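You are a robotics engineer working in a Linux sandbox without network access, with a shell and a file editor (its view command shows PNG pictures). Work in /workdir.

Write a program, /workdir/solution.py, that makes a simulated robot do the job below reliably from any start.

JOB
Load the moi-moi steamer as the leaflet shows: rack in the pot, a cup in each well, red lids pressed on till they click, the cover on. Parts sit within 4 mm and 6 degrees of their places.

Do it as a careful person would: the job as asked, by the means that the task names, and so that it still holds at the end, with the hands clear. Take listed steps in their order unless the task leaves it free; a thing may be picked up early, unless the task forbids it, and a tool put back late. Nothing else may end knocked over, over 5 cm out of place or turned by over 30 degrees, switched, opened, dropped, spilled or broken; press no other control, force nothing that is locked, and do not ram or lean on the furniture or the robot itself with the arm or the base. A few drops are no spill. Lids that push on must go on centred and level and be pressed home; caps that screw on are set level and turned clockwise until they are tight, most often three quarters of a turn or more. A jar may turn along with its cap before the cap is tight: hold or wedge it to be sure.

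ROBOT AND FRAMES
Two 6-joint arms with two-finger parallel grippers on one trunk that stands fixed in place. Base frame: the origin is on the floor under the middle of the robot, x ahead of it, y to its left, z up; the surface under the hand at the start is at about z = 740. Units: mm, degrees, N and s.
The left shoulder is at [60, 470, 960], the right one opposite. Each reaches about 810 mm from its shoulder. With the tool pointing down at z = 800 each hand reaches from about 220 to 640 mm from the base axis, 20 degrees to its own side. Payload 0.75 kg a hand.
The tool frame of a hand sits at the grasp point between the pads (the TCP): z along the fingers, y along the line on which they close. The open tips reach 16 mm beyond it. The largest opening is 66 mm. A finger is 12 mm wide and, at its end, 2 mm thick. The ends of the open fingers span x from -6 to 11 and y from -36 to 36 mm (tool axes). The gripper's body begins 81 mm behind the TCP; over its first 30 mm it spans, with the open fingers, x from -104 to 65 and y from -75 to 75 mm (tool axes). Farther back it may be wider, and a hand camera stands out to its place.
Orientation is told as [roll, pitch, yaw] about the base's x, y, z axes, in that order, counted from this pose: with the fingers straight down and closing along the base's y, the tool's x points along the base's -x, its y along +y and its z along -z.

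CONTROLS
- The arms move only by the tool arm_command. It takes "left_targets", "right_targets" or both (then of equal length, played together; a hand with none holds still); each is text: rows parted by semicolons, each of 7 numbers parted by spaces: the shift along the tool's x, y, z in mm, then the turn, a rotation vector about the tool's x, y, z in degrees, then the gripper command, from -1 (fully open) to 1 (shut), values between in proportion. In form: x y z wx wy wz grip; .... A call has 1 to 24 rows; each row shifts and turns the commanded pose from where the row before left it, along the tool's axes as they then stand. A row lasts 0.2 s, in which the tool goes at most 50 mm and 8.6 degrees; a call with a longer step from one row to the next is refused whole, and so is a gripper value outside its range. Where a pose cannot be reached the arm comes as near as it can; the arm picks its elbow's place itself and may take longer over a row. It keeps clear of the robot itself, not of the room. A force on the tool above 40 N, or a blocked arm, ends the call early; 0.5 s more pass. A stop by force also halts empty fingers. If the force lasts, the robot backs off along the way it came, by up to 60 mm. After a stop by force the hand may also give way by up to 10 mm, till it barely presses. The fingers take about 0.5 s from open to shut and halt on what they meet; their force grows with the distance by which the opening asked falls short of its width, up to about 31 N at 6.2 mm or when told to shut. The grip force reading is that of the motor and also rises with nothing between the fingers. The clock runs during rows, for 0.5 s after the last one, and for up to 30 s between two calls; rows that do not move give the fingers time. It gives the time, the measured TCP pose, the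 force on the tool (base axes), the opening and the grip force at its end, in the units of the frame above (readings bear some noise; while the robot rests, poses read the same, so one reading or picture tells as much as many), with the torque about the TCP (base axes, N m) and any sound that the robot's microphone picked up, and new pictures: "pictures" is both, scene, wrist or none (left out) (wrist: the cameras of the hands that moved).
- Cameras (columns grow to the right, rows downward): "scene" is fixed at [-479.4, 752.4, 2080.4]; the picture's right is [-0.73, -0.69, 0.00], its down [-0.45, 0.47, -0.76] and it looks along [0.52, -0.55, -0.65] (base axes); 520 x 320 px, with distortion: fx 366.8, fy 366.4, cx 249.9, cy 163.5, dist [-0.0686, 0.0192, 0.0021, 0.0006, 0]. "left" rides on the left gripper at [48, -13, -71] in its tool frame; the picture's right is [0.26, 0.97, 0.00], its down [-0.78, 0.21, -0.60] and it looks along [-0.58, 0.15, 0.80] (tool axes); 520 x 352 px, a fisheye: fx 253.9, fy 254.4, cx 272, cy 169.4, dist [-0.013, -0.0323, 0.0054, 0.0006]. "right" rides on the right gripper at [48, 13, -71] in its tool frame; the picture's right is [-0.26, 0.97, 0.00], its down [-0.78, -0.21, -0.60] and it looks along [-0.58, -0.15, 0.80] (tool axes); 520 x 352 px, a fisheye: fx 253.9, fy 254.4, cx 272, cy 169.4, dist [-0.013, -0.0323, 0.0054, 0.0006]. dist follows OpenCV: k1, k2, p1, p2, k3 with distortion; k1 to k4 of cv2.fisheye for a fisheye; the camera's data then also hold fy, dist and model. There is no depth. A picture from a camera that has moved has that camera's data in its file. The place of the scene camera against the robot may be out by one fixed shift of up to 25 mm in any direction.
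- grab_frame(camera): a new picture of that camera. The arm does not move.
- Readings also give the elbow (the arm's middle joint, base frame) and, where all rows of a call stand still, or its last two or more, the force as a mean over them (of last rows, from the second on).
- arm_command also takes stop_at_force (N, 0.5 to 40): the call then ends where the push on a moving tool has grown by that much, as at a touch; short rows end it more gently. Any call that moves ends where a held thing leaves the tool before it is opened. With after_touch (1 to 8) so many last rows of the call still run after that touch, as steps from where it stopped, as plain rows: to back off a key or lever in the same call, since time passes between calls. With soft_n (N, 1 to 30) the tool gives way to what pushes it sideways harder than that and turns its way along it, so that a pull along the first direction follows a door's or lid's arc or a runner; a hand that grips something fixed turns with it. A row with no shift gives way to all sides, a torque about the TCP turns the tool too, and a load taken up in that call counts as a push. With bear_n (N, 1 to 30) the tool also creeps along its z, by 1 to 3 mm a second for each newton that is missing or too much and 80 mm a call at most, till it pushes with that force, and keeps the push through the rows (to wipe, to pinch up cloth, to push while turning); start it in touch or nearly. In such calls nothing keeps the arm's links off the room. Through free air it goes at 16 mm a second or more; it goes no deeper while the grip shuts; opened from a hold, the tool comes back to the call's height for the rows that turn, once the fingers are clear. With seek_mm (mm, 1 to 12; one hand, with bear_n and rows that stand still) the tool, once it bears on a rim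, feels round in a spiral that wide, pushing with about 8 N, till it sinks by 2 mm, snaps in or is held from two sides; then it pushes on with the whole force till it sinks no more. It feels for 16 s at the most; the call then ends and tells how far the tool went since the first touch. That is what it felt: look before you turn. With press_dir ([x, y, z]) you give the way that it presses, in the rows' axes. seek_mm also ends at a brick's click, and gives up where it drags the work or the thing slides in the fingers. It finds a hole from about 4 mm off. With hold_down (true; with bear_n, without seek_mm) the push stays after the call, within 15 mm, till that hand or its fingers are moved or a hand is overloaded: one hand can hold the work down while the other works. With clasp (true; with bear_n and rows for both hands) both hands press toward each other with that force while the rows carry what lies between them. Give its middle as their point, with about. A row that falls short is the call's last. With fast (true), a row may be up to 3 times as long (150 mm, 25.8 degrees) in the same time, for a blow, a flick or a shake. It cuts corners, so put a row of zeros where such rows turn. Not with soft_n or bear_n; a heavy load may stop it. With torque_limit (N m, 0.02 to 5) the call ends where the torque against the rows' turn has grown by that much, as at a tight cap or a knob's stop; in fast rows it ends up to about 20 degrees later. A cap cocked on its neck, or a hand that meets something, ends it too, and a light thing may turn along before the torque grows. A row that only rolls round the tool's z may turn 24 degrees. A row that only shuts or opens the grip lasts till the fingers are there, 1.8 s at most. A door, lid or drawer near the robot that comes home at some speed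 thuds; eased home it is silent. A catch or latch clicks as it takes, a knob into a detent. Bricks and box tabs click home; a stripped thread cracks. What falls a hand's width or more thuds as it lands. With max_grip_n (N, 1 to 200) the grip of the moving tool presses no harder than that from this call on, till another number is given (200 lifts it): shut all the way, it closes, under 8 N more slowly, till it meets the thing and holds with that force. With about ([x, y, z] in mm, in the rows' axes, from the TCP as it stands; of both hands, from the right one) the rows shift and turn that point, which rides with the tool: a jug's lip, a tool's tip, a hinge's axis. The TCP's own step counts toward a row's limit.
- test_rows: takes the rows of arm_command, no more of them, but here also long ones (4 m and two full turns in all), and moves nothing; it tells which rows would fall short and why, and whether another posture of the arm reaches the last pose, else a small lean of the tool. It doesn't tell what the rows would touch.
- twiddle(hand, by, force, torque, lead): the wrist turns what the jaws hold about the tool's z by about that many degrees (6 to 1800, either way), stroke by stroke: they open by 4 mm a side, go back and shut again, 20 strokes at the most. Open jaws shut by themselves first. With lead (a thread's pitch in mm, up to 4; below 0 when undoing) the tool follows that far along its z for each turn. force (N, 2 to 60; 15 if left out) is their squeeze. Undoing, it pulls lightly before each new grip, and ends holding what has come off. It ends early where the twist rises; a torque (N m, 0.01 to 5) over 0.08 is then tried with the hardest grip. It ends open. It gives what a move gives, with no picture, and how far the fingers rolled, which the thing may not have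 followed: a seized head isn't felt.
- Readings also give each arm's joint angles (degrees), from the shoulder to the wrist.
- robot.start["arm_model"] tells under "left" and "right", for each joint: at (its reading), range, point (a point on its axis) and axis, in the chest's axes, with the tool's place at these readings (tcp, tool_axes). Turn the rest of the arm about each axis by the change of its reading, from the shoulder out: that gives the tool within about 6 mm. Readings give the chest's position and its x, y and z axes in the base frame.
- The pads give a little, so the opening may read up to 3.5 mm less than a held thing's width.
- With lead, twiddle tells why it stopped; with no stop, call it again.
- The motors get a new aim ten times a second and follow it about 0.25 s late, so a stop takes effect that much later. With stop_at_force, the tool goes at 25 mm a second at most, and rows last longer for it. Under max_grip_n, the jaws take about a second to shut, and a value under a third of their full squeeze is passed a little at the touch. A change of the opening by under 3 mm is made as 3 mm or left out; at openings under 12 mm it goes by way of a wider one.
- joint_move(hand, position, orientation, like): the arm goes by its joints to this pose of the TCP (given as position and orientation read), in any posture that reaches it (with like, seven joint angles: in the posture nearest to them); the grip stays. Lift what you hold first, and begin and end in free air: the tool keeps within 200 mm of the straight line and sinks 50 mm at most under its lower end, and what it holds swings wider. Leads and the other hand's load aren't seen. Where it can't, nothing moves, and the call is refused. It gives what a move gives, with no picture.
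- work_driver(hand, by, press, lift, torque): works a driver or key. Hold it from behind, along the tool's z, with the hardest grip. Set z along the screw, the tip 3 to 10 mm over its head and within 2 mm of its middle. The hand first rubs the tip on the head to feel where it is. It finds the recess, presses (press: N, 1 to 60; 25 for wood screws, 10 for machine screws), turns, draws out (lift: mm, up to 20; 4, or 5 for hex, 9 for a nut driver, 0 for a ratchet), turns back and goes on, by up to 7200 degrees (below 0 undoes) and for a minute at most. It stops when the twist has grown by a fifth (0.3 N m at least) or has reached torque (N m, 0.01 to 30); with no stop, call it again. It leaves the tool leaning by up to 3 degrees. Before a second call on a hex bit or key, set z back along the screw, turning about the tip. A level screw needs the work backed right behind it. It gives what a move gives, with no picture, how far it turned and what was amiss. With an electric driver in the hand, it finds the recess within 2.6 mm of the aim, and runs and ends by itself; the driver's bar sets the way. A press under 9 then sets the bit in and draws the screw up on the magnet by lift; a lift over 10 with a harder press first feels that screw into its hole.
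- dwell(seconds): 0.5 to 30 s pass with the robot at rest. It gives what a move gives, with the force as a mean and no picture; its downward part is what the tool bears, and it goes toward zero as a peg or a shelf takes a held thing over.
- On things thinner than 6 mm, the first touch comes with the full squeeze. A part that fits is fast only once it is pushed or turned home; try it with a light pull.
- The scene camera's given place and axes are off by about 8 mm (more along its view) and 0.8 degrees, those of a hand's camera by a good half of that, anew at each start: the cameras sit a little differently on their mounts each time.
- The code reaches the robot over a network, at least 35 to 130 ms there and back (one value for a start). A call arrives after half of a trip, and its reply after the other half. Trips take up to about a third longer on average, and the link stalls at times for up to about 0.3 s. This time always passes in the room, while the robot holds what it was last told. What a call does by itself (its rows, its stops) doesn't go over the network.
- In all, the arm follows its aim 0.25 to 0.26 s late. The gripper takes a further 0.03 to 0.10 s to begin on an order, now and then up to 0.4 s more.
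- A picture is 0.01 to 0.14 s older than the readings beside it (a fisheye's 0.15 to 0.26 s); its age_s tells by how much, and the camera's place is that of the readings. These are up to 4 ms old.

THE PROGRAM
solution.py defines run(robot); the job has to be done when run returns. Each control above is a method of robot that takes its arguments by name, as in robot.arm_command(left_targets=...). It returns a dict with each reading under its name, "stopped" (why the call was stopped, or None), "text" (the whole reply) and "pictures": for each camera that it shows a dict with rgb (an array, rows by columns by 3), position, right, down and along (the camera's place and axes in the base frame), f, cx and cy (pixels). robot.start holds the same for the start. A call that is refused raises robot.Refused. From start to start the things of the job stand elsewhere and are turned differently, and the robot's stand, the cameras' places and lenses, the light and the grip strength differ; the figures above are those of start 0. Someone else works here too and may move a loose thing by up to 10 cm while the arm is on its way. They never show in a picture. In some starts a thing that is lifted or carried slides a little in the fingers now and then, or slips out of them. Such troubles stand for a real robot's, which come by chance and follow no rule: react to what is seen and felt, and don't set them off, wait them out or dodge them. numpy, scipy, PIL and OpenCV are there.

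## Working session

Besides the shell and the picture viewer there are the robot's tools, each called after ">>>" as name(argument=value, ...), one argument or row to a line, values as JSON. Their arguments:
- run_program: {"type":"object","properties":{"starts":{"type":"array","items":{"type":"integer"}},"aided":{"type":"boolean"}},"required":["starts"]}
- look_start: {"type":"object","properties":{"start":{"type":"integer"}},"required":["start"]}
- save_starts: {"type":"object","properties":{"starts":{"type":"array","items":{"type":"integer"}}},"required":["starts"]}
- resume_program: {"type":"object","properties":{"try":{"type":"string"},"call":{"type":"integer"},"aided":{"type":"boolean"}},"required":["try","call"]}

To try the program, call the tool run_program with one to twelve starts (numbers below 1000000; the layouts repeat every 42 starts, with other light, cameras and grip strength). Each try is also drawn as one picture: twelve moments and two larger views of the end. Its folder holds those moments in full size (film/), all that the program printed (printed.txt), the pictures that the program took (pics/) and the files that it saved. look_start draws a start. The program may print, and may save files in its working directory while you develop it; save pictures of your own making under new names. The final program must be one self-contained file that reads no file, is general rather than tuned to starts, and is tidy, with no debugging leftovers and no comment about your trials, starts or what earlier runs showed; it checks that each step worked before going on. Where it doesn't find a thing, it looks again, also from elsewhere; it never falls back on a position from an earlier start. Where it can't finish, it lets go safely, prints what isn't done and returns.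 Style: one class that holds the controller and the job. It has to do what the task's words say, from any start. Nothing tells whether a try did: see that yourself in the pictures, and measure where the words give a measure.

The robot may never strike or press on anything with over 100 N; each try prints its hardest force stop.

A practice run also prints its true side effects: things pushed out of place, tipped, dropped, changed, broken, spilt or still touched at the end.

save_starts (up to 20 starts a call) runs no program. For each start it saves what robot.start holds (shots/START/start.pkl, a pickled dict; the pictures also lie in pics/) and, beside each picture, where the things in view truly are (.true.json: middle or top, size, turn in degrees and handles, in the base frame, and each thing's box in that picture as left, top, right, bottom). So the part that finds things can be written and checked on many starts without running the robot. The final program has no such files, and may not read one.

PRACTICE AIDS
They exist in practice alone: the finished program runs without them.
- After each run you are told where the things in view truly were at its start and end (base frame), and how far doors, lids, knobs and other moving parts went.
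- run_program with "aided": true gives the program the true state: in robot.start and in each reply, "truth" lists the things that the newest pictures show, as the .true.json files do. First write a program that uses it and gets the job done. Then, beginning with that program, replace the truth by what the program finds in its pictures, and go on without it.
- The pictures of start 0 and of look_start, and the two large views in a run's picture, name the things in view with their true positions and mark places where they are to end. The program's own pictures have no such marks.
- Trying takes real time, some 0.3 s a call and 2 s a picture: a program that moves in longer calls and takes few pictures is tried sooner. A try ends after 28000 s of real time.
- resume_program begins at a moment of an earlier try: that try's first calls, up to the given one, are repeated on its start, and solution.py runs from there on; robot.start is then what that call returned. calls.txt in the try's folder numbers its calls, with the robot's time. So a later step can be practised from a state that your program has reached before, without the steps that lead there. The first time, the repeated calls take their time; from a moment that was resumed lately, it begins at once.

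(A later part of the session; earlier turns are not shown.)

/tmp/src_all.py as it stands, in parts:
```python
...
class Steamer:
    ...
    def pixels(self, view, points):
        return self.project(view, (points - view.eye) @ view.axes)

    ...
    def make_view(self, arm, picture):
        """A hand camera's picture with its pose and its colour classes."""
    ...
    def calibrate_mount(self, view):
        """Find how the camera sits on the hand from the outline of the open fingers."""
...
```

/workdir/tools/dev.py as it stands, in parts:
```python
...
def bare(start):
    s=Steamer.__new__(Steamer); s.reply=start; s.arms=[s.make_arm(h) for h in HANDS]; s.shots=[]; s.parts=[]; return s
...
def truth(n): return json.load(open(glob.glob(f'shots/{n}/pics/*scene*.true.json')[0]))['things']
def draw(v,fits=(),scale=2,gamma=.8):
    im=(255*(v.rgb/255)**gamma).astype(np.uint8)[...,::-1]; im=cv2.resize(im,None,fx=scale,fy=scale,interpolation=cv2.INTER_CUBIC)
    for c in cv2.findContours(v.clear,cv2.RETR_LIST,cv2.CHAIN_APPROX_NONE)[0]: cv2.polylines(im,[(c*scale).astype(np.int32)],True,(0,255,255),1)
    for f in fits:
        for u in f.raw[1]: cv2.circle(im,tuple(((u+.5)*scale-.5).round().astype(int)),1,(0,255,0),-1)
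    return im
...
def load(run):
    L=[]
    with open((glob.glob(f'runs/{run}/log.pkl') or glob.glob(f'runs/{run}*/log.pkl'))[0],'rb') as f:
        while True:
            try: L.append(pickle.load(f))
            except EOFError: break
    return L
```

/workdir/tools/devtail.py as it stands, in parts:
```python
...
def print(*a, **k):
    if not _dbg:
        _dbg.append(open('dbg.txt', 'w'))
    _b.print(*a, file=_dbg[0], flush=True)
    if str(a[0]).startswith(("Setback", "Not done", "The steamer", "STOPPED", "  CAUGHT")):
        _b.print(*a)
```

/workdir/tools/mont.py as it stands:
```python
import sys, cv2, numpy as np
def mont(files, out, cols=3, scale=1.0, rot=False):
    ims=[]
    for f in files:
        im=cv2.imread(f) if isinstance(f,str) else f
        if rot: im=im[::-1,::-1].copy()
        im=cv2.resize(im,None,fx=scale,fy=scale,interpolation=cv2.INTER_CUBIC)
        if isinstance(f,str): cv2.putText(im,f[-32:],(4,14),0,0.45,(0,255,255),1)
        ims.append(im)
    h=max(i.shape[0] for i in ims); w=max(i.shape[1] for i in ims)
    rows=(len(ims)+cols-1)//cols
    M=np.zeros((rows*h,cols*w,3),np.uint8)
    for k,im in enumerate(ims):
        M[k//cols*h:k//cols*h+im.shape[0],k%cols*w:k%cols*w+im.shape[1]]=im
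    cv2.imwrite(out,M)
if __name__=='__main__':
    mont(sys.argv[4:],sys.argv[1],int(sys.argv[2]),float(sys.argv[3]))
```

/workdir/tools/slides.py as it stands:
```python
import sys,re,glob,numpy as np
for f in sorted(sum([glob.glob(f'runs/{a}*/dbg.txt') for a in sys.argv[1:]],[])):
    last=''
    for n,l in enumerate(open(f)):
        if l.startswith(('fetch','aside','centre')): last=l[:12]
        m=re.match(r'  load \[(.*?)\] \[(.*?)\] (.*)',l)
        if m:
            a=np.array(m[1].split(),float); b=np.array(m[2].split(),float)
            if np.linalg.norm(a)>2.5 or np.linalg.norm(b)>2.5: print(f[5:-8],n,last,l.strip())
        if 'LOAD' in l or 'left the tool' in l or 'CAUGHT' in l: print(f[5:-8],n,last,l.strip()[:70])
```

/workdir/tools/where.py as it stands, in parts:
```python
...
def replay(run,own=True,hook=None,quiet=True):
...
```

```bash
cd /workdir && cat src/j_hand.py src/k_job.py src/z_run.py tools/devtail.py tools/build.sh tools/edit.py
```

```text
    # ------------------------------------------------------------------ handling

    def aim_at(self, arm, part):
        """The fit of the part that the hand is about to take."""
        view = self.look(arm)
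        fit = self.fit_rack(view, part.p, part.yaw) if part.kind == "rack" else self.seek(view, part.kind, part.p)
        if not fit:
            raise Setback(f"a {part.kind} is not where it was")
        print("  aim", fit.p - part.p, round(fit.share, 2), round(tilt_of(fit.R), 1), len(view.shot.sightings))  # dbg
        return fit

    def grasp(self, arm, part, R, shift=0.0, tolerance=2.0):
        """Shut the fingers on a part, with the tool's axes at R. A shift draws the part aside by that much."""
        kind, shape = part.kind, PARTS[part.kind]
        self.tries.append((part.p, R))
        self.travel(arm, self.grip_place(kind, part.p, R) + 75 * UP, R, picture=True)
        fit = self.aim_at(arm, part)
        if self.move(arm, self.grip_place(kind, fit.p, R) + 30 * UP, R, step=20.0, picture=True):
            raise Setback("the hand met something")
        fit = self.aim_at(arm, part)
        if not self.line_up(arm, self.grip_point(kind), fit.p + shift + (shape.hold - shape.level) * UP, tolerance):
            raise Setback("the hand met something")
        tool = self.tool_pose(arm)
        width = self.set_opening(arm, 0.0)
        print("  grip", tool.p + tool.R @ self.grip_point(kind) - fit.p - (shape.hold - shape.level) * UP, width, self.reply[arm.hand + "_gripper_force"])  # dbg
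        if abs(width - shape.width) > 6:
            self.set_opening(arm, WIDEST)
            raise Setback(f"the fingers missed a {kind}")
        return Record(kind=kind, p=(fit.p - tool.p) @ tool.R * [1, 0, 1], R=tool.R.T @ turn(2, bearing(fit.R[:, 0])),
                      home=part.p, yaw=bearing(R[:, 1]) - 90)

    def pick(self, arm, part, R):
        """Take a part with the tool's axes at R and lift it."""
        arm.load = self.grasp(arm, part, R)
        self.parts.remove(part)
        tool = self.tool_pose(arm)
        self.move(arm, tool.p + 30 * UP, tool.R, step=12.0, picture=True)
        self.check_load(self.look(arm))

    def fit_load(self, view, kind, p, R):
        """The fit of a held part that was at p, R and may have slid down in the fingers, or None."""
        holes = kind == "rack"
        slides = [self.fit(view, kind, p - drop * UP, R, [0.3, 0.3, 2.0, 0.2, 0.2, 0.5], (4, 3, 2), holes)
                  for drop in range(0, 16, 3)]
        slid = max(filter(None, slides), key=lambda fit: fit.share - 0.004 * (p - fit.p)[2], default=None)
        if slid and slid.share > (0.3 if kind in ("lid", "cup") else 0.1):
            p, fits = slid.p, [(slid.share, slid)]
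        else:
            fits = []
        for doubt, leeway, bonus in ((2.5, 3.0, 0.02), (5.0, 10.0, -0.03)):
            fit = self.refit(view, kind, p, doubt, R, leeway, holes)
            if fit and fit.agree > 0.88:
                fits.append((fit.share + bonus, fit))
        return max(fits, key=lambda pair: pair[0])[1] if fits else None

    def check_load(self, view):
        """Find how the load sits in the fingers."""
        load, tool = view.arm.load, view.tool
        if view.width < 0.6 * PARTS[load.kind].width:
            view.arm.load = None
            raise Setback(f"a {load.kind} slipped from the fingers")
        p, R = tool.p + tool.R @ load.p, tool.R @ load.R
        fit = self.fit_load(view, load.kind, p, R)
        if fit:
            print("  load", fit.p - p, angle_of(fit.R @ R.T), round(fit.share, 2), round(fit.agree, 2), view.width)  # dbg
            load.p, load.R = (fit.p - tool.p) @ tool.R, tool.R.T @ fit.R
        else: print("  LOAD not fitted", view.width)  # dbg

    @staticmethod
    def upright(arm, yaw):
        """Tool axes that hold the load upright, with the camera looking toward `yaw`."""
        axes = arm.load.R.T
        return turn(2, yaw + 90 - bearing(axes[:, 1])) @ axes

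    def carry(self, arm, p, yaw, far=False):
        """Bring the load to p, over everything if that is far, and look."""
        R = self.upright(arm, yaw)
        if far:
            self.travel(arm, p - R @ arm.load.p, R, picture=True)
        elif self.move(arm, p - R @ arm.load.p, R, step=15.0, picture=True):
            raise Setback("the load met something")
        view = self.look(arm)
        self.check_load(view)
        return view

    def land(self, arm, goal):
        """Lower the load till it rests. Returns how far above the goal that is."""
        point = arm.load.p
        if self.descend(arm, point, goal + 2.5 * UP):
            self.glide(arm, point, goal - UP)
        self.bear(arm, point, 8.0)
        print("   down", self.place_of(arm, point) - goal, self.force_on(arm))  # dbg
        return self.place_of(arm, point)[2] - goal[2]

    def put(self, arm, place, yaw, heights, tolerance, marks=()):
        """Bring the load to rest at a place of the map, corrected by these landmarks.

        It is carried to the first of three heights above the place, aimed from the second
        and lined up at the third. If it catches on something, it is lifted and aimed anew.
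        """
        high, aiming, entry = heights
        for tries in range(4):
            self.carry(arm, place + high * UP, yaw, far=not tries)
            view = self.carry(arm, place + aiming * UP, yaw)
            goal = self.as_seen(view, place, marks) if marks else place
            if goal is None:
                raise Setback("the pot is not where it was")
            print("  seen", goal - place, [s.part.kind for s in view.shot.sightings if s.part in marks])  # dbg
            if self.line_up(arm, arm.load.p, goal + entry * UP, tolerance) and self.land(arm, goal) < 2 + tolerance:
                return
            print("  CAUGHT")  # dbg
            self.bear(arm, arm.load.p, 0.0)
        raise Setback(f"a {arm.load.kind} does not go into its place")

    def let_go(self, arm, opening=WIDEST):
        """Ease off, open, rise, and return the picture from there."""
        self.bear(arm, np.zeros(3), 0.0)
        self.set_opening(arm, opening)
        arm.load = None
        tool = self.tool_pose(arm)
        self.move(arm, tool.p + 60 * UP, tool.R, step=15.0, still=0)
        arm.opening = WIDEST
        self.send(arm, [], picture=True)
        return self.look(arm)

    def leave(self, arm, seat=None, well=None):
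        """Let go of the load, and put it on the map once it is seen to stand there."""
        kind, p = arm.load.kind, self.place_of(arm, arm.load.p)
        view = self.let_go(arm)
        fit = self.seek(view, kind, self.new_part(kind, p, seat).p)
        part = self.enter(kind, [(view, fit)], seat, well)
        if not part:
            raise Setback(f"a {kind} does not stand where it was set down")
        print("  noted", fit.p - p, round(fit.share, 2), round(tilt_of(fit.R), 1))  # dbg
        self.calibrate(1)
        return part

    def set_down(self, arm, spot, yaw):
        self.put(arm, spot, yaw, (65, 35, 10), 3.0)
        return self.leave(arm)

    def set_aside(self, part, way):
        """Move a part to a free spot within easy reach."""
        for spot in self.free_spots(part.kind, part.p, way, but=part):
            plan = self.plan(part, spot, LEANS)
            if plan:
                print("aside", part.kind, part.p, spot, plan.arm.hand, plan.lean, plan.take, plan.put)  # dbg
                self.pick(plan.arm, part, aim(plan.take, plan.lean))
                return self.set_down(plan.arm, spot, plan.put)
        raise Setback(f"a {part.kind} cannot be moved to a free spot")

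    def drag_pot(self, goal):
        """Hook the shut fingers inside the pot's wall and draw it toward the goal."""
        pot, steamer = self.pot(), self.steamer()
        way = radial(bearing(goal - pot.p))
        tip = np.array([3.0, 0.0, 16.0])
        hooks = []
        for arm, lean, yaw, depth in product(self.arms, LEANS, ALL_YAWS, (35, 28, 22, 16)):
            R, first = aim(yaw, lean), pot.p + 68 * way - depth * UP
            if abs(wrap(yaw - bearing(-way))) > 90 or not self.reaches(arm, first + 40 * UP - R @ tip, R):
                continue
            gap = self.clearance(first - R @ tip, R, 0.0, steamer)
            end = np.r_[goal[:2], first[2]] + (68 + self.clearance(first - R @ tip, R, 0.0, [pot])) * way
            if gap > 7 and self.reaches(arm, end + 25 * way - R @ tip, R, 6.0):
                cost = abs(wrap(yaw - bearing(-way))) / 5 + lean - depth + apart(arm.shoulder, first) / 20
                hooks.append(Record(cost=cost, arm=arm, R=R, first=first, end=end))
        hook = next((hook for hook in sorted(hooks, key=lambda hook: hook.cost)
                     if self.spares_body(hook.arm, hook.end + 20 * way - hook.R @ tip, hook.R)), None)
        if not hook:
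            raise Setback("the pot is out of reach")
        arm, R, first = hook.arm, hook.R, hook.first
        print("drag", arm.hand, pot.p, goal, hook.end, 180 - tilt_of(R), bearing(R[:, 1]) - 90)  # dbg
        self.travel(arm, first + 85 * UP - R @ tip, R, picture=True)
        place = first + self.aim_at(arm, pot).p - pot.p
        self.set_opening(arm, 0.0)
        self.parts = [part for part in self.parts if part not in steamer]
        lead = np.zeros(3)
        while not self.move(arm, place + lead - R @ tip, R, step=12.0, still=0):
            tool = self.tool_pose(arm)
            behind = place - tool.p - tool.R @ tip
            lead += 0.5 * behind
            left = (hook.end - place + behind) @ way
            print("      drag", behind, lead, self.force_on(arm))  # dbg
            if left < 4 or np.linalg.norm(lead) > 60:
                break
            place += (hook.end - place) * min(25 / (apart(place, hook.end) + 1e-9), 1)
        tool = self.tool_pose(arm)
        self.move(arm, tool.p - 10 * way, R, step=15.0, still=0)
        self.move(arm, tool.p - 10 * way + 60 * UP, R, step=15.0, still=0)
        self.set_opening(arm, WIDEST)
        self.find_pot(goal)

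    # ------------------------------------------------------------------ the job

    def bring_pot(self):
        way = self.pot_way()
        for part in self.in_the_way(way):
            self.set_aside(part, way)
        self.drag_pot(way[1])

    def fetch(self, kind, goal, yaws):
        """Take a loose part of this kind in a grip that suits the goal. Returns the plan."""
        parts = sorted(self.loose(kind),
                       key=lambda part: (not part.seat, len(self.tries_at(part.p)) // 2, apart(part.p, goal)))
        if not parts:
            raise Setback(f"a {kind} was not found")
        for part in parts[:1] if parts[0].seat else parts:
            plan = self.plan(part, goal, (15, 22), yaws)
            if plan:
                break
        else:
            part = self.set_aside(parts[0], [STATION, STATION])
            plan = self.plan(part, goal, (15, 22), yaws)
        if not plan:
            raise Setback(f"a {kind} cannot be brought to its place")
        print("fetch", kind, part.p, goal, plan.arm.hand, plan.lean, plan.take, plan.put)  # dbg
        self.pick(plan.arm, part, aim(plan.take, plan.lean))
        return plan

    def load_rack(self):
        pot = self.pot()
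        place = pot.p + SEAT["rack"]
        plan = self.fetch("rack", place, ALL_YAWS)
        arm = plan.arm
        held = bearing(self.upright(arm, 0.0) @ arm.load.R[:, 0])
        yaws = pot.yaw + FIRST_WELL - held + 72 * np.arange(5)
        best = self.best_yaw(arm, "rack", place, plan.lean, yaws, 30.0, self.parts)
        if not best:
            raise Setback("the rack cannot be turned to suit the pot")
        self.put(arm, place, best[1], (130, 82, 14), 1.5, [pot])
        self.rack_turn = bearing(self.tool_pose(arm).R @ arm.load.R[:, 0]) - pot.yaw
        self.let_go(arm)
        self.find_pot(pot.p)

    def centre_rack(self):
        """Pinch the rack's knob where it belongs, which draws the rack there, and turn it true."""
        rack, (offset, twist) = self.seated("rack"), self.rack_error()
        self.rack_slack = min(self.rack_slack + 0.5, 4.0)
        plan = self.plan(rack, rack.p, LEANS[:4], bearing(offset) + np.array([90.0, -90.0]), anywhere=False)
        if not plan:
            raise Setback("the rack's knob is out of reach")
        arm = plan.arm
        print("centre", arm.hand, plan.lean, plan.put)  # dbg
        arm.opening = 34.0
        grip = self.grasp(arm, rack, aim(plan.put, plan.lean), -offset, 0.9)
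        if abs(twist) > 2:
            tool = self.tool_pose(arm)
            R = turn(2, -twist) @ tool.R
            self.move(arm, tool.p + (tool.R - R) @ grip.p, R)
            self.rack_turn -= twist
        self.parts = [part for part in self.parts if not part.seat]
        self.let_go(arm, 34.0)
        self.find_pot(rack.p)

    def well_yaws(self, well):
        """The ways to face at a well: outward, so that the fingers pass between the cups."""
        return self.well_bearing(well) + np.arange(-28.0, 29.0, 4.0)

    def load_cup(self, well):
        self.rack_slack = max(self.rack_slack, 3.2)
        plan = self.fetch("cup", self.well_place(well), self.well_yaws(well))
        self.put(plan.arm, self.well_place(well), plan.put, (95, 48, WELL_DEPTH + 5), 1.1, self.steamer())
        self.leave(plan.arm, self.seated("rack"), well)

    def press_home(self, arm, point):
        """Press a lid harder and harder till it clicks."""
        for force in (12, 16, 19, 22, 25, 28, 31, 34):
            if self.clicks or self.bear(arm, point, force):
                break
            print("   press", force, self.place_of(arm, point), self.force_on(arm))  # dbg
        self.bear(arm, point, 8.0)
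        return self.clicks > 0

    def load_lid(self, well):
        cup = self.seated("cup", well)
        plan = self.fetch("lid", cup.p + SEAT["lid"], self.well_yaws(well))
        self.clicks = 0
        self.put(plan.arm, cup.p + SEAT["lid"], plan.put, (85, 43, 14), 1.0, self.steamer())
        if self.press_home(plan.arm, plan.arm.load.p):
            self.closed.add(well)
        self.leave(plan.arm, cup, well)
        if len(self.closed) == 5:
            self.find_pot(self.pot().p)

    def load_cover(self):
        pot = self.pot()
        plan = self.fetch("cover", pot.p + SEAT["cover"], ALL_YAWS)
        self.put(plan.arm, pot.p + SEAT["cover"], plan.put, (75, 42, 14), 1.0)
        self.leave(plan.arm, pot)

    def tasks(self):
        """What is not yet done, in order, each with the step that does it."""
        tasks = []
        if not self.seated("rack"):
            tasks.append(("the rack is not in the pot", self.load_rack))
        elif np.linalg.norm(self.rack_error()[0]) > self.rack_slack or abs(self.rack_error()[1]) > 1.5 * self.rack_slack:
            tasks.append(("the rack is off its place", self.centre_rack))
        tasks += [(f"well {well + 1} has no cup", partial(self.load_cup, well))
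                  for well in range(5) if not self.seated("cup", well)]
        tasks += [(f"no lid has clicked onto cup {well + 1}", partial(self.load_lid, well))
                  for well in range(5) if well not in self.closed]
        if not self.seated("cover"):
            tasks.append(("the cover is not on", self.load_cover))
        return tasks

    def empty_hand(self, arm):
        """Put back what the hand holds, or else lower it till it rests, and open the hand."""
        if arm.load:
            with suppress(Setback):
                self.set_down(arm, arm.load.home, arm.load.yaw)
        if arm.load:
            self.land(arm, self.new_part(arm.load.kind, self.place_of(arm, arm.load.p)).p)
            self.let_go(arm)
        if arm.opening < WIDEST:
            self.rise(arm)
            self.set_opening(arm, WIDEST)

    def work(self):
        for arm in self.arms:
            self.calibrate_mount(self.make_view(arm, self.robot.start["pictures"][arm.hand]))
        setbacks, mapped = 0, False
        for _ in range(60):
            if not self.tasks() or setbacks > 9:
                break
            try:
                if not mapped:
                    for arm in self.arms:
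                        self.empty_hand(arm)
                    self.survey()
                    mapped = True
                elif apart(self.pot().p, STATION) > 32 and len(self.closed) < 5:
                    self.bring_pot()
                else:
                    self.tasks()[0][1]()
            except (Setback, self.robot.Refused) as trouble:
                print("Setback:", trouble)
                setbacks, mapped = setbacks + 1, False
        for arm in self.arms:
            with suppress(Setback, self.robot.Refused):
                self.empty_hand(arm)
                self.park(arm)
        undone = "; ".join(text for text, _ in self.tasks())
        print(f"Not done: {undone}" if undone else "The steamer is loaded.")


def run(robot):
    Steamer(robot).work()


class _Rec:
    def __init__(s, robot):
        import pickle
        s._r = robot; s.start = robot.start; s.Refused = robot.Refused; s._f = open('log.pkl', 'wb'); s._p = pickle
        s._n = 0; s._dump('start', {}, robot.start)
    def _dump(s, name, kw, rep):
        s._p.dump(dict(name=name, kw=kw, rep=rep, n=s._n), s._f); s._f.flush()
    def __getattr__(s, name):
        f = getattr(s._r, name)
        def g(**kw):
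            rep = f(**kw); s._n += 1; s._dump(name, kw, rep); return rep
        return g
_run = run
def run(robot):
    np.set_printoptions(suppress=True, linewidth=170, precision=2)
    _run(_Rec(robot))


import builtins as _b
_dbg = []
def print(*a, **k):
    if not _dbg:
        _dbg.append(open('dbg.txt', 'w'))
    _b.print(*a, file=_dbg[0], flush=True)
    if str(a[0]).startswith(("Setback", "Not done", "The steamer", "STOPPED", "  CAUGHT")):
        _b.print(*a)
#!/bin/bash
cd /workdir; cat src/[a-y]_*.py ${1:-src/z_run.py} tools/devtail.py > solution.py; python3 -m py_compile solution.py && wc -l solution.py
def sub(f,a,b,n=1):
    s=open('/workdir/src/'+f).read(); assert s.count(a)>=1,(f,a); s=s.replace(a,b) if n==0 else s.replace(a,b,n); open('/workdir/src/'+f,'w').write(s)
def between(f,a,b,new):
    s=open('/workdir/src/'+f).read(); i=s.index(a); j=s.index(b,i) if b else len(s); open('/workdir/src/'+f,'w').write(s[:i]+new+s[j:])
```

```bash
cd /workdir && ls runs/025_start16 && grep -v "^      miss\|^      drag\|   press" runs/025_start16/dbg.txt | tail -40 && cat tools/dev.py tools/where.py tools/events.py tools/t27.py
```

```text
calls.txt
dbg.txt
film
film.png
log.pkl
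pics
printed.txt
solution.py
survey cover(574,-209) pot(330,-8)
  seat cup [ 0.01 -1.11  0.38] 0.2 0.87 True
pot [329.83  -7.81 840.01] 5.5 [('rack', None), ('lid', 0), ('cup', 0), ('lid', 1), ('cup', 1), ('lid', 2), ('cup', 2), ('lid', 3), ('cup', 3), ('cup', 4)] (array([ 1.47, -0.9 , -0.  ]), np.float64(-0.9280308231803929))
Setback: a lid was not found
survey cover(574,-209) pot(330,-8)
  seat cup [-0.2  -1.11  0.08] 0.2 0.75 True
pot [329.99  -7.84 839.98] 5.0 [('rack', None), ('lid', 0), ('cup', 0), ('lid', 1), ('cup', 1), ('lid', 2), ('cup', 2), ('lid', 3), ('cup', 3), ('cup', 4)] (array([ 1.63, -0.78, -0.  ]), np.float64(-0.4437470924220861))
survey cover(574,-209) pot(330,-8)
  seat cup [ 0.25 -1.09  1.77] 0.4 0.93 True
pot [329.9   -7.83 840.  ] 4.5 [('rack', None), ('lid', 0), ('cup', 0), ('lid', 1), ('cup', 1), ('lid', 2), ('cup', 2), ('lid', 3), ('cup', 3), ('cup', 4)] (array([ 1.64, -0.87, -0.  ]), np.float64(0.10607303314981209))
Setback: a lid was not found
survey cover(574,-209) pot(330,-8)
  seat cup [ 0.06 -0.97  0.43] 0.1 1.0 True
pot [330.03  -7.9  840.  ] 5.5 [('rack', None), ('lid', 0), ('cup', 0), ('lid', 1), ('cup', 1), ('lid', 2), ('cup', 2), ('lid', 3), ('cup', 3), ('cup', 4)] (array([ 1.48, -0.85, -0.  ]), np.float64(-0.8804074794197732))
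survey cover(574,-209) pot(330,-8)
  seat cup [ 0.4  -0.73  0.68] 0.3 0.77 True
pot [330.02  -7.53 840.  ] 5.0 [('rack', None), ('lid', 0), ('cup', 0), ('lid', 1), ('cup', 1), ('lid', 2), ('cup', 2), ('lid', 3), ('cup', 3), ('cup', 4)] (array([ 1.6 , -0.84, -0.  ]), np.float64(-0.420315744643176))
Setback: a lid was not found
survey cover(574,-210) pot(330,-8)
  seat cup [-0.5  -0.72  1.56] 0.5 0.88 True
pot [330.03  -7.97 839.99] 4.5 [('rack', None), ('lid', 0), ('cup', 0), ('lid', 1), ('cup', 1), ('lid', 2), ('cup', 2), ('lid', 3), ('cup', 3), ('cup', 4)] (array([ 1.61, -0.87, -0.  ]), np.float64(0.09772418086231482))
survey cover(574,-209) pot(330,-8)
  seat cup [-0.13 -2.35  0.46] 0.4 0.97 True
pot [330.34  -7.15 839.93] 5.5 [('rack', None), ('lid', 0), ('cup', 0), ('lid', 1), ('cup', 1), ('lid', 2), ('cup', 2), ('lid', 3), ('cup', 3), ('cup', 4)] (array([ 1.61, -0.73, -0.  ]), np.float64(-0.8259124245897738))
Setback: a lid was not found
survey cover(574,-209) pot(330,-8)
  seat cup [-0.27 -1.    0.3 ] 0.4 0.73 True
pot [329.82  -7.8  839.98] 5.0 [('rack', None), ('lid', 0), ('cup', 0), ('lid', 1), ('cup', 1), ('lid', 2), ('cup', 2), ('lid', 3), ('cup', 3), ('cup', 4)] (array([ 1.71, -0.94, -0.  ]), np.float64(-0.4038998550363999))
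survey cover(574,-209) pot(330,-8)
  seat cup [ 0.37 -0.03  0.44] 0.2 0.75 True
pot [330.06  -7.71 839.97] 4.5 [('rack', None), ('lid', 0), ('cup', 0), ('lid', 1), ('cup', 1), ('lid', 2), ('cup', 2), ('lid', 3), ('cup', 3), ('cup', 4)] (array([ 1.61, -0.98, -0.  ]), np.float64(0.08146156098723623))
Setback: a lid was not found
survey cover(574,-209) pot(330,-8)
  seat cup [ 0.1  -1.18  0.3 ] 0.0 0.94 True
pot [329.96  -7.82 840.  ] 5.5 [('rack', None), ('lid', 0), ('cup', 0), ('lid', 1), ('cup', 1), ('lid', 2), ('cup', 2), ('lid', 3), ('cup', 3), ('cup', 4)] (array([ 1.52, -0.83, -0.  ]), np.float64(-0.8638498640630132))
survey cover(574,-209) pot(330,-8)
  seat cup [ 0.04 -1.35  0.91] 0.2 0.77 True
pot [329.96  -7.7  840.05] 5.0 [('rack', None), ('lid', 0), ('cup', 0), ('lid', 1), ('cup', 1), ('lid', 2), ('cup', 2), ('lid', 3), ('cup', 3), ('cup', 4)] (array([ 1.61, -0.91, -0.  ]), np.float64(-0.39893295381125427))
Setback: a lid was not found
Not done: no lid has clicked onto cup 5; the cover is not on
import sys,pickle,glob,json,time,numpy as np,cv2
sys.path.insert(0,'tools')
src=''.join(open(f).read() for f in sorted(glob.glob('src/[a-y]_*.py')))
open('/tmp/src_all.py','w').write(src)
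exec(compile(src,'/tmp/src_all.py','exec'))
from mont import mont
np.set_printoptions(suppress=True,linewidth=170,precision=2)
NAMES={'steamer pot':'pot','steamer rack':'rack','moi-moi cup':'cup','steamer cover':'cover','red cup lid':'lid'}
def bare(start):
    s=Steamer.__new__(Steamer); s.reply=start; s.arms=[s.make_arm(h) for h in HANDS]; s.shots=[]; s.parts=[]; return s
def start(n): return pickle.load(open(f'shots/{n}/start.pkl','rb'))
def truth(n): return json.load(open(glob.glob(f'shots/{n}/pics/*scene*.true.json')[0]))['things']
def draw(v,fits=(),scale=2,gamma=.8):
    im=(255*(v.rgb/255)**gamma).astype(np.uint8)[...,::-1]; im=cv2.resize(im,None,fx=scale,fy=scale,interpolation=cv2.INTER_CUBIC)
    for c in cv2.findContours(v.clear,cv2.RETR_LIST,cv2.CHAIN_APPROX_NONE)[0]: cv2.polylines(im,[(c*scale).astype(np.int32)],True,(0,255,255),1)
    for f in fits:
        for u in f.raw[1]: cv2.circle(im,tuple(((u+.5)*scale-.5).round().astype(int)),1,(0,255,0),-1)
    return im
def views_of(n,path,skip=0):
    s=bare(start(n)); V=[]
    for a in s.arms:
        v=s.make_view(a,s.reply['pictures'][a.hand]); s.calibrate_mount(v)
        V.append(s.make_view(a,s.reply['pictures'][a.hand])); V[-1].truth=truth(n)
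    L=[e for e in pickle.load(open(path,'rb')) if e['rep'].get('pictures')][skip:]
    for e in L:
        s.reply=e['rep']
        for a in s.arms:
            if a.hand in e['rep']['pictures']:
                v=s.make_view(a,e['rep']['pictures'][a.hand]); v.truth=e['rep'].get('truth'); V.append(v)
    return s,V
def load(run):
    L=[]
    with open((glob.glob(f'runs/{run}/log.pkl') or glob.glob(f'runs/{run}*/log.pkl'))[0],'rb') as f:
        while True:
            try: L.append(pickle.load(f))
            except EOFError: break
    return L
"""replay a run with the solution it was run with; save the views at each Setback / marked event"""
import sys,pickle,glob,io,contextlib,numpy as np,cv2
sys.path.insert(0,'tools')
exec(open('tools/replay.py').read())
def replay(run,own=True,hook=None,quiet=True):
    g={}
    src=open((glob.glob(f'runs/{run}/solution.py') or glob.glob(f'runs/{run}*/solution.py'))[0]).read() if own else open('/tmp/src_all.py').read()
    src=src.split('\nclass _Rec')[0]
    exec(compile(src,'sol','exec'),g)
    r=Replay(run); S=g['Steamer']; s=S(r); ev=[]; last={}
    of=S.fresh_view
    def fv(self,arm):
        v=of(self,arm); v.n=r.n; last['v']=v; return v
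    S.fresh_view=fv
    import copy
    def pr(*a,**k):
        t=' '.join(str(x) for x in a)
        if not quiet: print(r.n,t)
        if any(w in t for w in ('Setback','LOAD','CAUGHT','STOPPED')):
            ev.append(Record(n=r.n,text=t,v=last.get('v'),parts=[copy.copy(p) for p in s.parts],load=[copy.copy(a.load) for a in s.arms]))
    g['print']=pr
    if hook: hook(g,s,r)
    try: s.work()
    except End: pass
    return s,ev
if __name__=='__main__':
    s,ev=replay(sys.argv[1]); ims=[]
    for e in ev:
        print(e.n,e.text[:100],e.v.n)
        im=draw(e.v,scale=1)
        for p in e.parts:
            if ((p.p-e.v.eye)@e.v.axes)[2]>0:
                for u in s.pixels(e.v,p.p+PARTS[p.kind].circles[0][0]*radial(ALL_YAWS)): cv2.circle(im,tuple(u.round().astype(int).tolist()),1,(0,255,0),-1)
        cv2.putText(im,f'{e.n} {e.text[:50]}',(2,12),0,.4,(255,255,255)); ims.append(im)
    ims=ims[:6]
    while len(ims)%2: ims.append(ims[0]*0)
    cv2.imwrite('view/a.png',np.vstack([np.hstack(ims[i:i+2]) for i in range(0,len(ims),2)]))
    for e in ev: e.v.arm=Record(hand=e.v.arm.hand); e.v.shot=None
    pickle.dump([dict(n=e.n,text=e.text,v=vars(e.v),parts=[(p.kind,p.p) for p in e.parts],load=[l and vars(l) for l in e.load]) for e in ev],open('/tmp/ev.pkl','wb'))
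"""things that jump in the truth lists without having been near a hand"""
exec(open('tools/dev.py').read())
import os
for d in sorted(sum([glob.glob(f'runs/{a}*') for a in sys.argv[1:]],[])):
    run=os.path.basename(d); L=load(run); known=[]; 
    for i,e in enumerate(L):
        r=e['rep']
        if 'left the tool' in str(r.get('stopped')):
            h='left' if 'left hand' in r['stopped'] else 'right'
            prev=[x['rep'] for x in L[:i] if h+'_position' in x['rep']][-1]
            print(run,'SLIP',i,r['time_s'],prev[h+'_position'],'->',r[h+'_position'],prev[h+'_grip_width'],r['stopped'][:18],r.get('heard'))
        if r.get('heard') and r['heard']!='snap': print(run,'HEARD',i,r['heard'])
    t=open(d+'/dbg.txt').read().split('\n')
    last=None
    for n,l in enumerate(t):
        if l.startswith('Setback') and 'where it was' in l:
            print(run,n,l,'|',[x for x in t[:n] if x.startswith(('fetch','aside','drag'))][-1][:40],'| steps before:',sum(x.startswith(('fetch','aside','drag')) for x in t[:n])-1, '| last:',t[n-1][:30])
            sv=[x for x in t[:n] if x.startswith('survey')][-1]; nx=[x for x in t[n:] if x.startswith('survey')]
            print('     ',sv,'\n     ',nx[0] if nx else '')
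exec(open('tools/dev.py').read())
L=load(sys.argv[1]); a,b=int(sys.argv[2]),int(sys.argv[3]); h=sys.argv[4]
ims=[]
for i in range(a,b):
    e=L[i]; r=e['rep']
    if e['name']!='arm_command': continue
    tr=[(t['name'],t.get('middle')) for t in (r.get('truth') or [])] if isinstance(r.get('truth'),list) else r.get('truth')
    print(i,r['time_s'],r.get(h+'_position'),r.get(h+'_orientation'),r.get(h+'_ft_force'),r.get(h+'_grip_width'),r.get(h+'_gripper_force'),r.get('heard'),r['stopped'])
    if h in (r.get('pictures') or {}):
        im=np.asarray(r['pictures'][h]['rgb'])[...,::-1].copy(); cv2.putText(im,str(i),(2,14),0,.5,(255,255,255)); ims.append(im)
        if len(sys.argv)>5: print('    ',r.get('truth'))
ims=ims[:6]
while len(ims)%2: ims.append(ims[0]*0)
cv2.imwrite('view/b.png',np.vstack([np.hstack(ims[i:i+2]) for i in range(0,len(ims),2)]))
```

```bash
cd /workdir && python3 tools/events.py 025 2>&1 | tail -50; python3 tools/slides.py 025 | tail -40
```

```text
025_start13 SLIP 139 260.2 [641.5, 305.8, 825.7] -> [642.1, 306.6, 854.5] 19.2 stopped in row 6 ( None
025_start16 24 Setback: a lid is not where it was | aside lid [ 241.92 -104.42  752.07] [ 28 | steps before: 1 | last:   aim [ 0.01  0.57 -0.91] 0.96
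      survey cover(573,-209) rack(588,311) pot(562,79) lid(346,136) cup(656,512) cup(527,556) cup(428,351) cup(386,479) lid(393,-219) cup(364,266) lid(682,-389) lid(386,-407) lid(242,-104) 
      survey rack(588,312) cover(574,-208) pot(563,80) lid(280,199) cup(656,515) cup(527,557) cup(385,481) cup(428,352) cup(364,267) lid(393,-218) lid(683,-389) lid(386,-407)
025_start17 321 Setback: a lid is not where it was | fetch lid [ 454.17 -512.38  751.95] [324 | steps before: 12 | last:   aim [ 0.11  0.08 -0.55] 0.99
      survey cover(635,-322) rack(636,202) pot(608,-50) lid(401,6) cup(625,443) cup(327,387) cup(461,219) lid(448,-248) cup(411,-124) cup(354,230) lid(713,-573) lid(454,-514) lid(453,-368) 
      survey cover(635,-320) pot(319,15) lid(714,-571) lid(452,-566)
025_start18 SLIP 93 163.2 [283.2, 248.4, 932.6] -> [281.1, 248.1, 852.6] 52.5 stopped in row 6 ( None
025_start21 398 Setback: a lid is not where it was | aside lid [ 733.3  -325.9   752.29] [ 58 | steps before: 15 | last:   aim [-0.96 -0.36  0.93] 0.76
      survey cover(579,-118) rack(603,401) pot(572,144) lid(353,83) lid(315,177) cup(565,568) cup(469,581) cup(388,397) cup(351,271) cup(273,361) lid(370,-113) lid(733,-326) lid(532,-391) 
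      survey cover(579,-118) pot(331,2) lid(714,-231)
025_start11 346 fetch lid [  CAUGHT
025_start13 85 fetch rack [ STOPPED stopped in row 6 (left hand): the held thing left the tool; th
025_start13 98 fetch rack [ load [-0.42 -0.73  2.48] [-0.31  0.14 -0.1 ] 0.41 0.95 19.2
025_start13 289 fetch lid [  load [ 0.03  0.13 -0.  ] [-1.42 -2.57 -0.  ] 0.64 1.0 54.6
025_start17 359 fetch lid [  CAUGHT
025_start18 61 aside cup [3 STOPPED stopped in row 6 (left hand): the held thing left the tool; th
025_start18 97 fetch rack [ load [-0.02 -0.02 -6.62] [-0.24  0.1   0.28] 0.41 0.95 19.2
025_start19 156 fetch cup [4 load [-0.01 -0.04 -3.9 ] [ 0.28 -0.06 -0.  ] 0.87 0.98 52.5
025_start2 82 fetch rack [ load [ 0.14  0.08 -4.71] [-0.07 -0.03  1.37] 0.43 0.96 19.1
025_start2 420 fetch cover  CAUGHT
025_start20 187 fetch cup [4 load [-0.24  0.13 -5.48] [0.44 0.44 0.  ] 0.9 1.0 52.5
025_start21 10 aside lid [3 load [ 0.41  0.33 -1.88] [-2.44 -2.2  -0.01] 0.78 1.0 54.7
025_start21 107 fetch rack [ load [1.54 0.41 2.33] [-0.14 -0.35  0.16] 0.37 0.94 19.2
025_start21 137 fetch cup [3 load [-0.44 -1.73 -4.99] [ 5.11 -3.8   0.02] 0.58 0.92 53.0
025_start21 305 fetch lid [2 load [ 0.08 -0.16 -2.7 ] [ 0.34 -0.09 -0.  ] 0.61 1.0 54.2
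025_start21 319 fetch lid [2 CAUGHT
025_start21 320 fetch lid [2 load [ 0.21 -0.39  0.03] [ 4.47  2.96 -0.06] 0.69 1.0 54.2
025_start21 455 fetch lid [  CAUGHT
025_start21 488 fetch cover  load [0.99 1.01 2.14] [ 0.46 -0.71  0.  ] 0.36 1.0 31.2
025_start4 244 fetch cup [5 load [ 0.76  0.23 -2.52] [ 0.26  0.69 -0.  ] 0.88 1.0 52.6
025_start4 369 fetch lid [  load [ 0.03  0.58 -4.42] [-0.45  0.62 -0.01] 0.65 0.98 54.4
```

View /workdir/runs/025_start16/film.png

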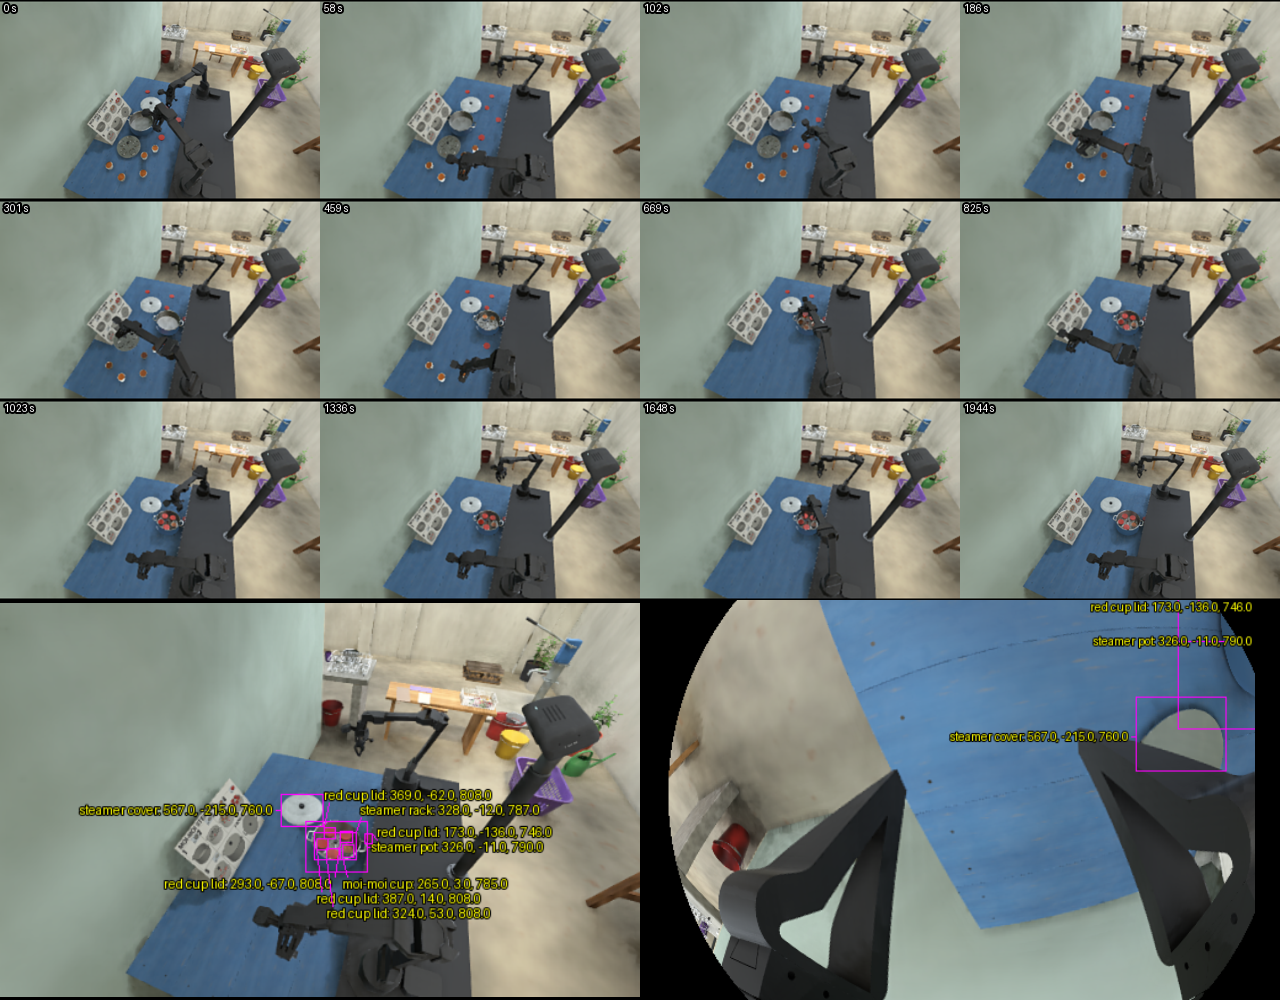

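```bash
cd /workdir && cat > tools/t32.py <<'EOF'
exec(open('tools/dev.py').read())
exec(open('tools/replay.py').read())
L=load('025_start16')
s=bare(L[0]['rep'])
P=np.array([173,-136,752.])
ims=[]
for i,e in enumerate(L[:130]):
    r=e['rep']
    for a in s.arms:
        if a.hand in (r.get('pictures') or {}):
            s.reply=r
            v=s.make_view(a,r['pictures'][a.hand])
            if not a.mounted: s.calibrate_mount(v)
            ray=(P-v.eye)@v.axes
            uv=s.pixels(v,P)
            if ray[2]>0 and 0<uv[0]<520 and 0<uv[1]<352:
                print(i,a.hand,r[a.hand+'_position'],uv,v.clear[int(uv[1]),int(uv[0])],[t['middle'] for t in r.get('truth',[]) if 'lid' in t['name'] and abs(t['middle'][0]-173)<10])
                im=draw(v,scale=1); cv2.circle(im,tuple(uv.astype(int).tolist()),25,(0,255,0),1); cv2.putText(im,str(i),(2,14),0,.5,(255,255,255)); ims.append((i,im))
ims=[im for i,im in ims if i>45][:6]
while len(ims)%2: ims.append(ims[0]*0)
cv2.imwrite('view/b.png',np.vstack([np.hstack(ims[i:i+2]) for i in range(0,len(ims),2)]))
EOF
python3 tools/t32.py; cat tools/replay.py; cat tools/t31.py
```

```text
"""Replay a logged run through the current source (replies are taken from the log whatever is commanded)."""
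exec(open('tools/dev.py').read())
class End(Exception): pass
class Replay:
    class Refused(Exception): pass
    def __init__(s,run): s.L=load(run); s.start=s.L[0]['rep']; s.n=0; s.diverged=None
    def __getattr__(s,name):
        def g(**kw):
            s.n+=1
            if s.n>=len(s.L): raise End()
            e=s.L[s.n]
            if s.diverged is None and (e['name']!=name or set(e['kw'])!=set(kw)): s.diverged=s.n; print('DIVERGED at',s.n)
            return e['rep']
        return g
exec(open('tools/dev.py').read())
s=bare(start(0)); s.tries=[]; s.spares_body=lambda *a:True
for kind in ('lid','cup'):
    print(kind)
    for y in range(700,-1,-50):
        row=''
        for x in range(180,820,40):
            p=np.array([x,y,TABLE_Z+PARTS[kind].level])
            n=[sum(s.merit(s.arms[0],kind,p,aim(yaw,lean),66,[]) is not None for yaw in ALL_YAWS) for lean in (15,22,33,43)]
            row+=' %3d'%n[0] if n[0] else '  %s'%('+2' if n[1] else '+3' if n[2] else '+4' if n[3] else ' .')
        print('%4d'%y,row)Traceback (most recent call last):
  File "/workdir/tools/t32.py", line 17, in <module>
    print(i,a.hand,r[a.hand+'_position'],uv,v.clear[int(uv[1]),int(uv[0])],[t['middle'] for t in r.get('truth',[]) if 'lid' in t['name'] and abs(t['middle'][0]-173)<10])
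                                                                                                                                                 ~^^^^^^^^^^
KeyError: 'middle'
```

```bash
cd /workdir && sed -i "s/,\[t\['middle'\] for t in.*<10\])/)/" tools/t32.py && python3 tools/t32.py; python3 - <<'EOF'
exec(open('tools/dev.py').read())
print(truth(16)[:3])
EOF
```

```text
2 left [268.2, 380.0, 1062.5] [40.55  3.9 ] 0
5 left [448.6, 420.4, 1002.2] [ 83.87 230.46] 0
8 left [290.3, 130.6, 1048.3] [92.3  37.11] 1
13 right [448.3, -419.7, 1003.6] [470.   151.13] 0
15 right [421.1, -201.6, 982.3] [104.99 102.79] 1
16 right [288.2, -129.6, 1049.3] [290.3    1.72] 0
38 left [344.3, 132.7, 836.2] [ 10.09 110.81] 0
48 left [276.2, 194.7, 823.0] [ 11.84 137.96] 0
59 left [278.1, 192.8, 822.5] [ 10.1  136.36] 0
[{'name': 'steamer pot', 'centre': [560.0, 72.0, 790.0], 'size': [289.0, 224.0, 100.0], 'yaw': -1.0, 'tilt': 0, 'foot_top_z': [740.0, 840.0], 'box': [206, 178, 253, 219]}, {'name': 'steamer rack', 'centre': [590.0, 305.0, 782.0], 'size': [204.0, 204.0, 84.0], 'yaw': -90.0, 'tilt': 0, 'foot_top_z': [740.0, 824.0], 'box': [189, 218, 229, 254]}, {'name': 'moi-moi cup', 'centre': [364.0, 263.0, 765.0], 'size': [54.0, 54.0, 50.0], 'yaw': 159.0, 'tilt': 0, 'foot_top_z': [740.0, 790.0], 'box': [247, 233, 257, 245]}]
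```

```bash
cd /workdir && sed -i 's/L\[:130\]/L[:110]/; s/if i>45/if i>59/' tools/t32.py && sed -i 's/for i,e in enumerate(L\[:110\])/for i,e in enumerate(L[:140])/' tools/t32.py && python3 tools/t32.py; grep -n "pictures" runs/025_start16/calls.txt | head -3; sed -n 60,90p runs/025_start16/calls.txt | cut -c1-150
```

```text
2 left [268.2, 380.0, 1062.5] [40.55  3.9 ] 0
5 left [448.6, 420.4, 1002.2] [ 83.87 230.46] 0
8 left [290.3, 130.6, 1048.3] [92.3  37.11] 1
13 right [448.3, -419.7, 1003.6] [470.   151.13] 0
15 right [421.1, -201.6, 982.3] [104.99 102.79] 1
16 right [288.2, -129.6, 1049.3] [290.3    1.72] 0
38 left [344.3, 132.7, 836.2] [ 10.09 110.81] 0
48 left [276.2, 194.7, 823.0] [ 11.84 137.96] 0
59 left [278.1, 192.8, 822.5] [ 10.1  136.36] 0
60 98.6 s test_rows
61 98.7 s test_rows
62 98.9 s test_rows
63 99.0 s test_rows
64 99.1 s test_rows
65 99.2 s test_rows
66 99.3 s test_rows
67 99.5 s test_rows
68 99.6 s test_rows
69 99.8 s test_rows
70 100.0 s test_rows
71 100.1 s test_rows
72 100.4 s test_rows
73 100.5 s test_rows
74 100.6 s test_rows
75 100.7 s test_rows
76 100.9 s test_rows
77 101.0 s test_rows
78 102.5 s arm_command
79 105.3 s arm_command
80 105.4 s test_rows
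81 105.6 s test_rows
82 105.7 s test_rows
83 105.8 s test_rows
84 105.9 s test_rows
85 106.1 s test_rows
86 106.2 s test_rows
87 106.3 s test_rows
88 106.5 s test_rows
89 106.6 s test_rows
90 106.7 s test_rowsTraceback (most recent call last):
  File "/workdir/tools/t32.py", line 21, in <module>
    cv2.imwrite('view/b.png',np.vstack([np.hstack(ims[i:i+2]) for i in range(0,len(ims),2)]))
                             ~~~~~~~~~^^^^^^^^^^^^^^^^^^^^^^^^^^^^^^^^^^^^^^^^^^^^^^^^^^^^^^
    return _nx.concatenate(arrs, 0, dtype=dtype, casting=casting)
           ~~~~~~~~~~~~~~~^^^^^^^^^^^^^^^^^^^^^^^^^^^^^^^^^^^^^^^
ValueError: need at least one array to concatenate
```

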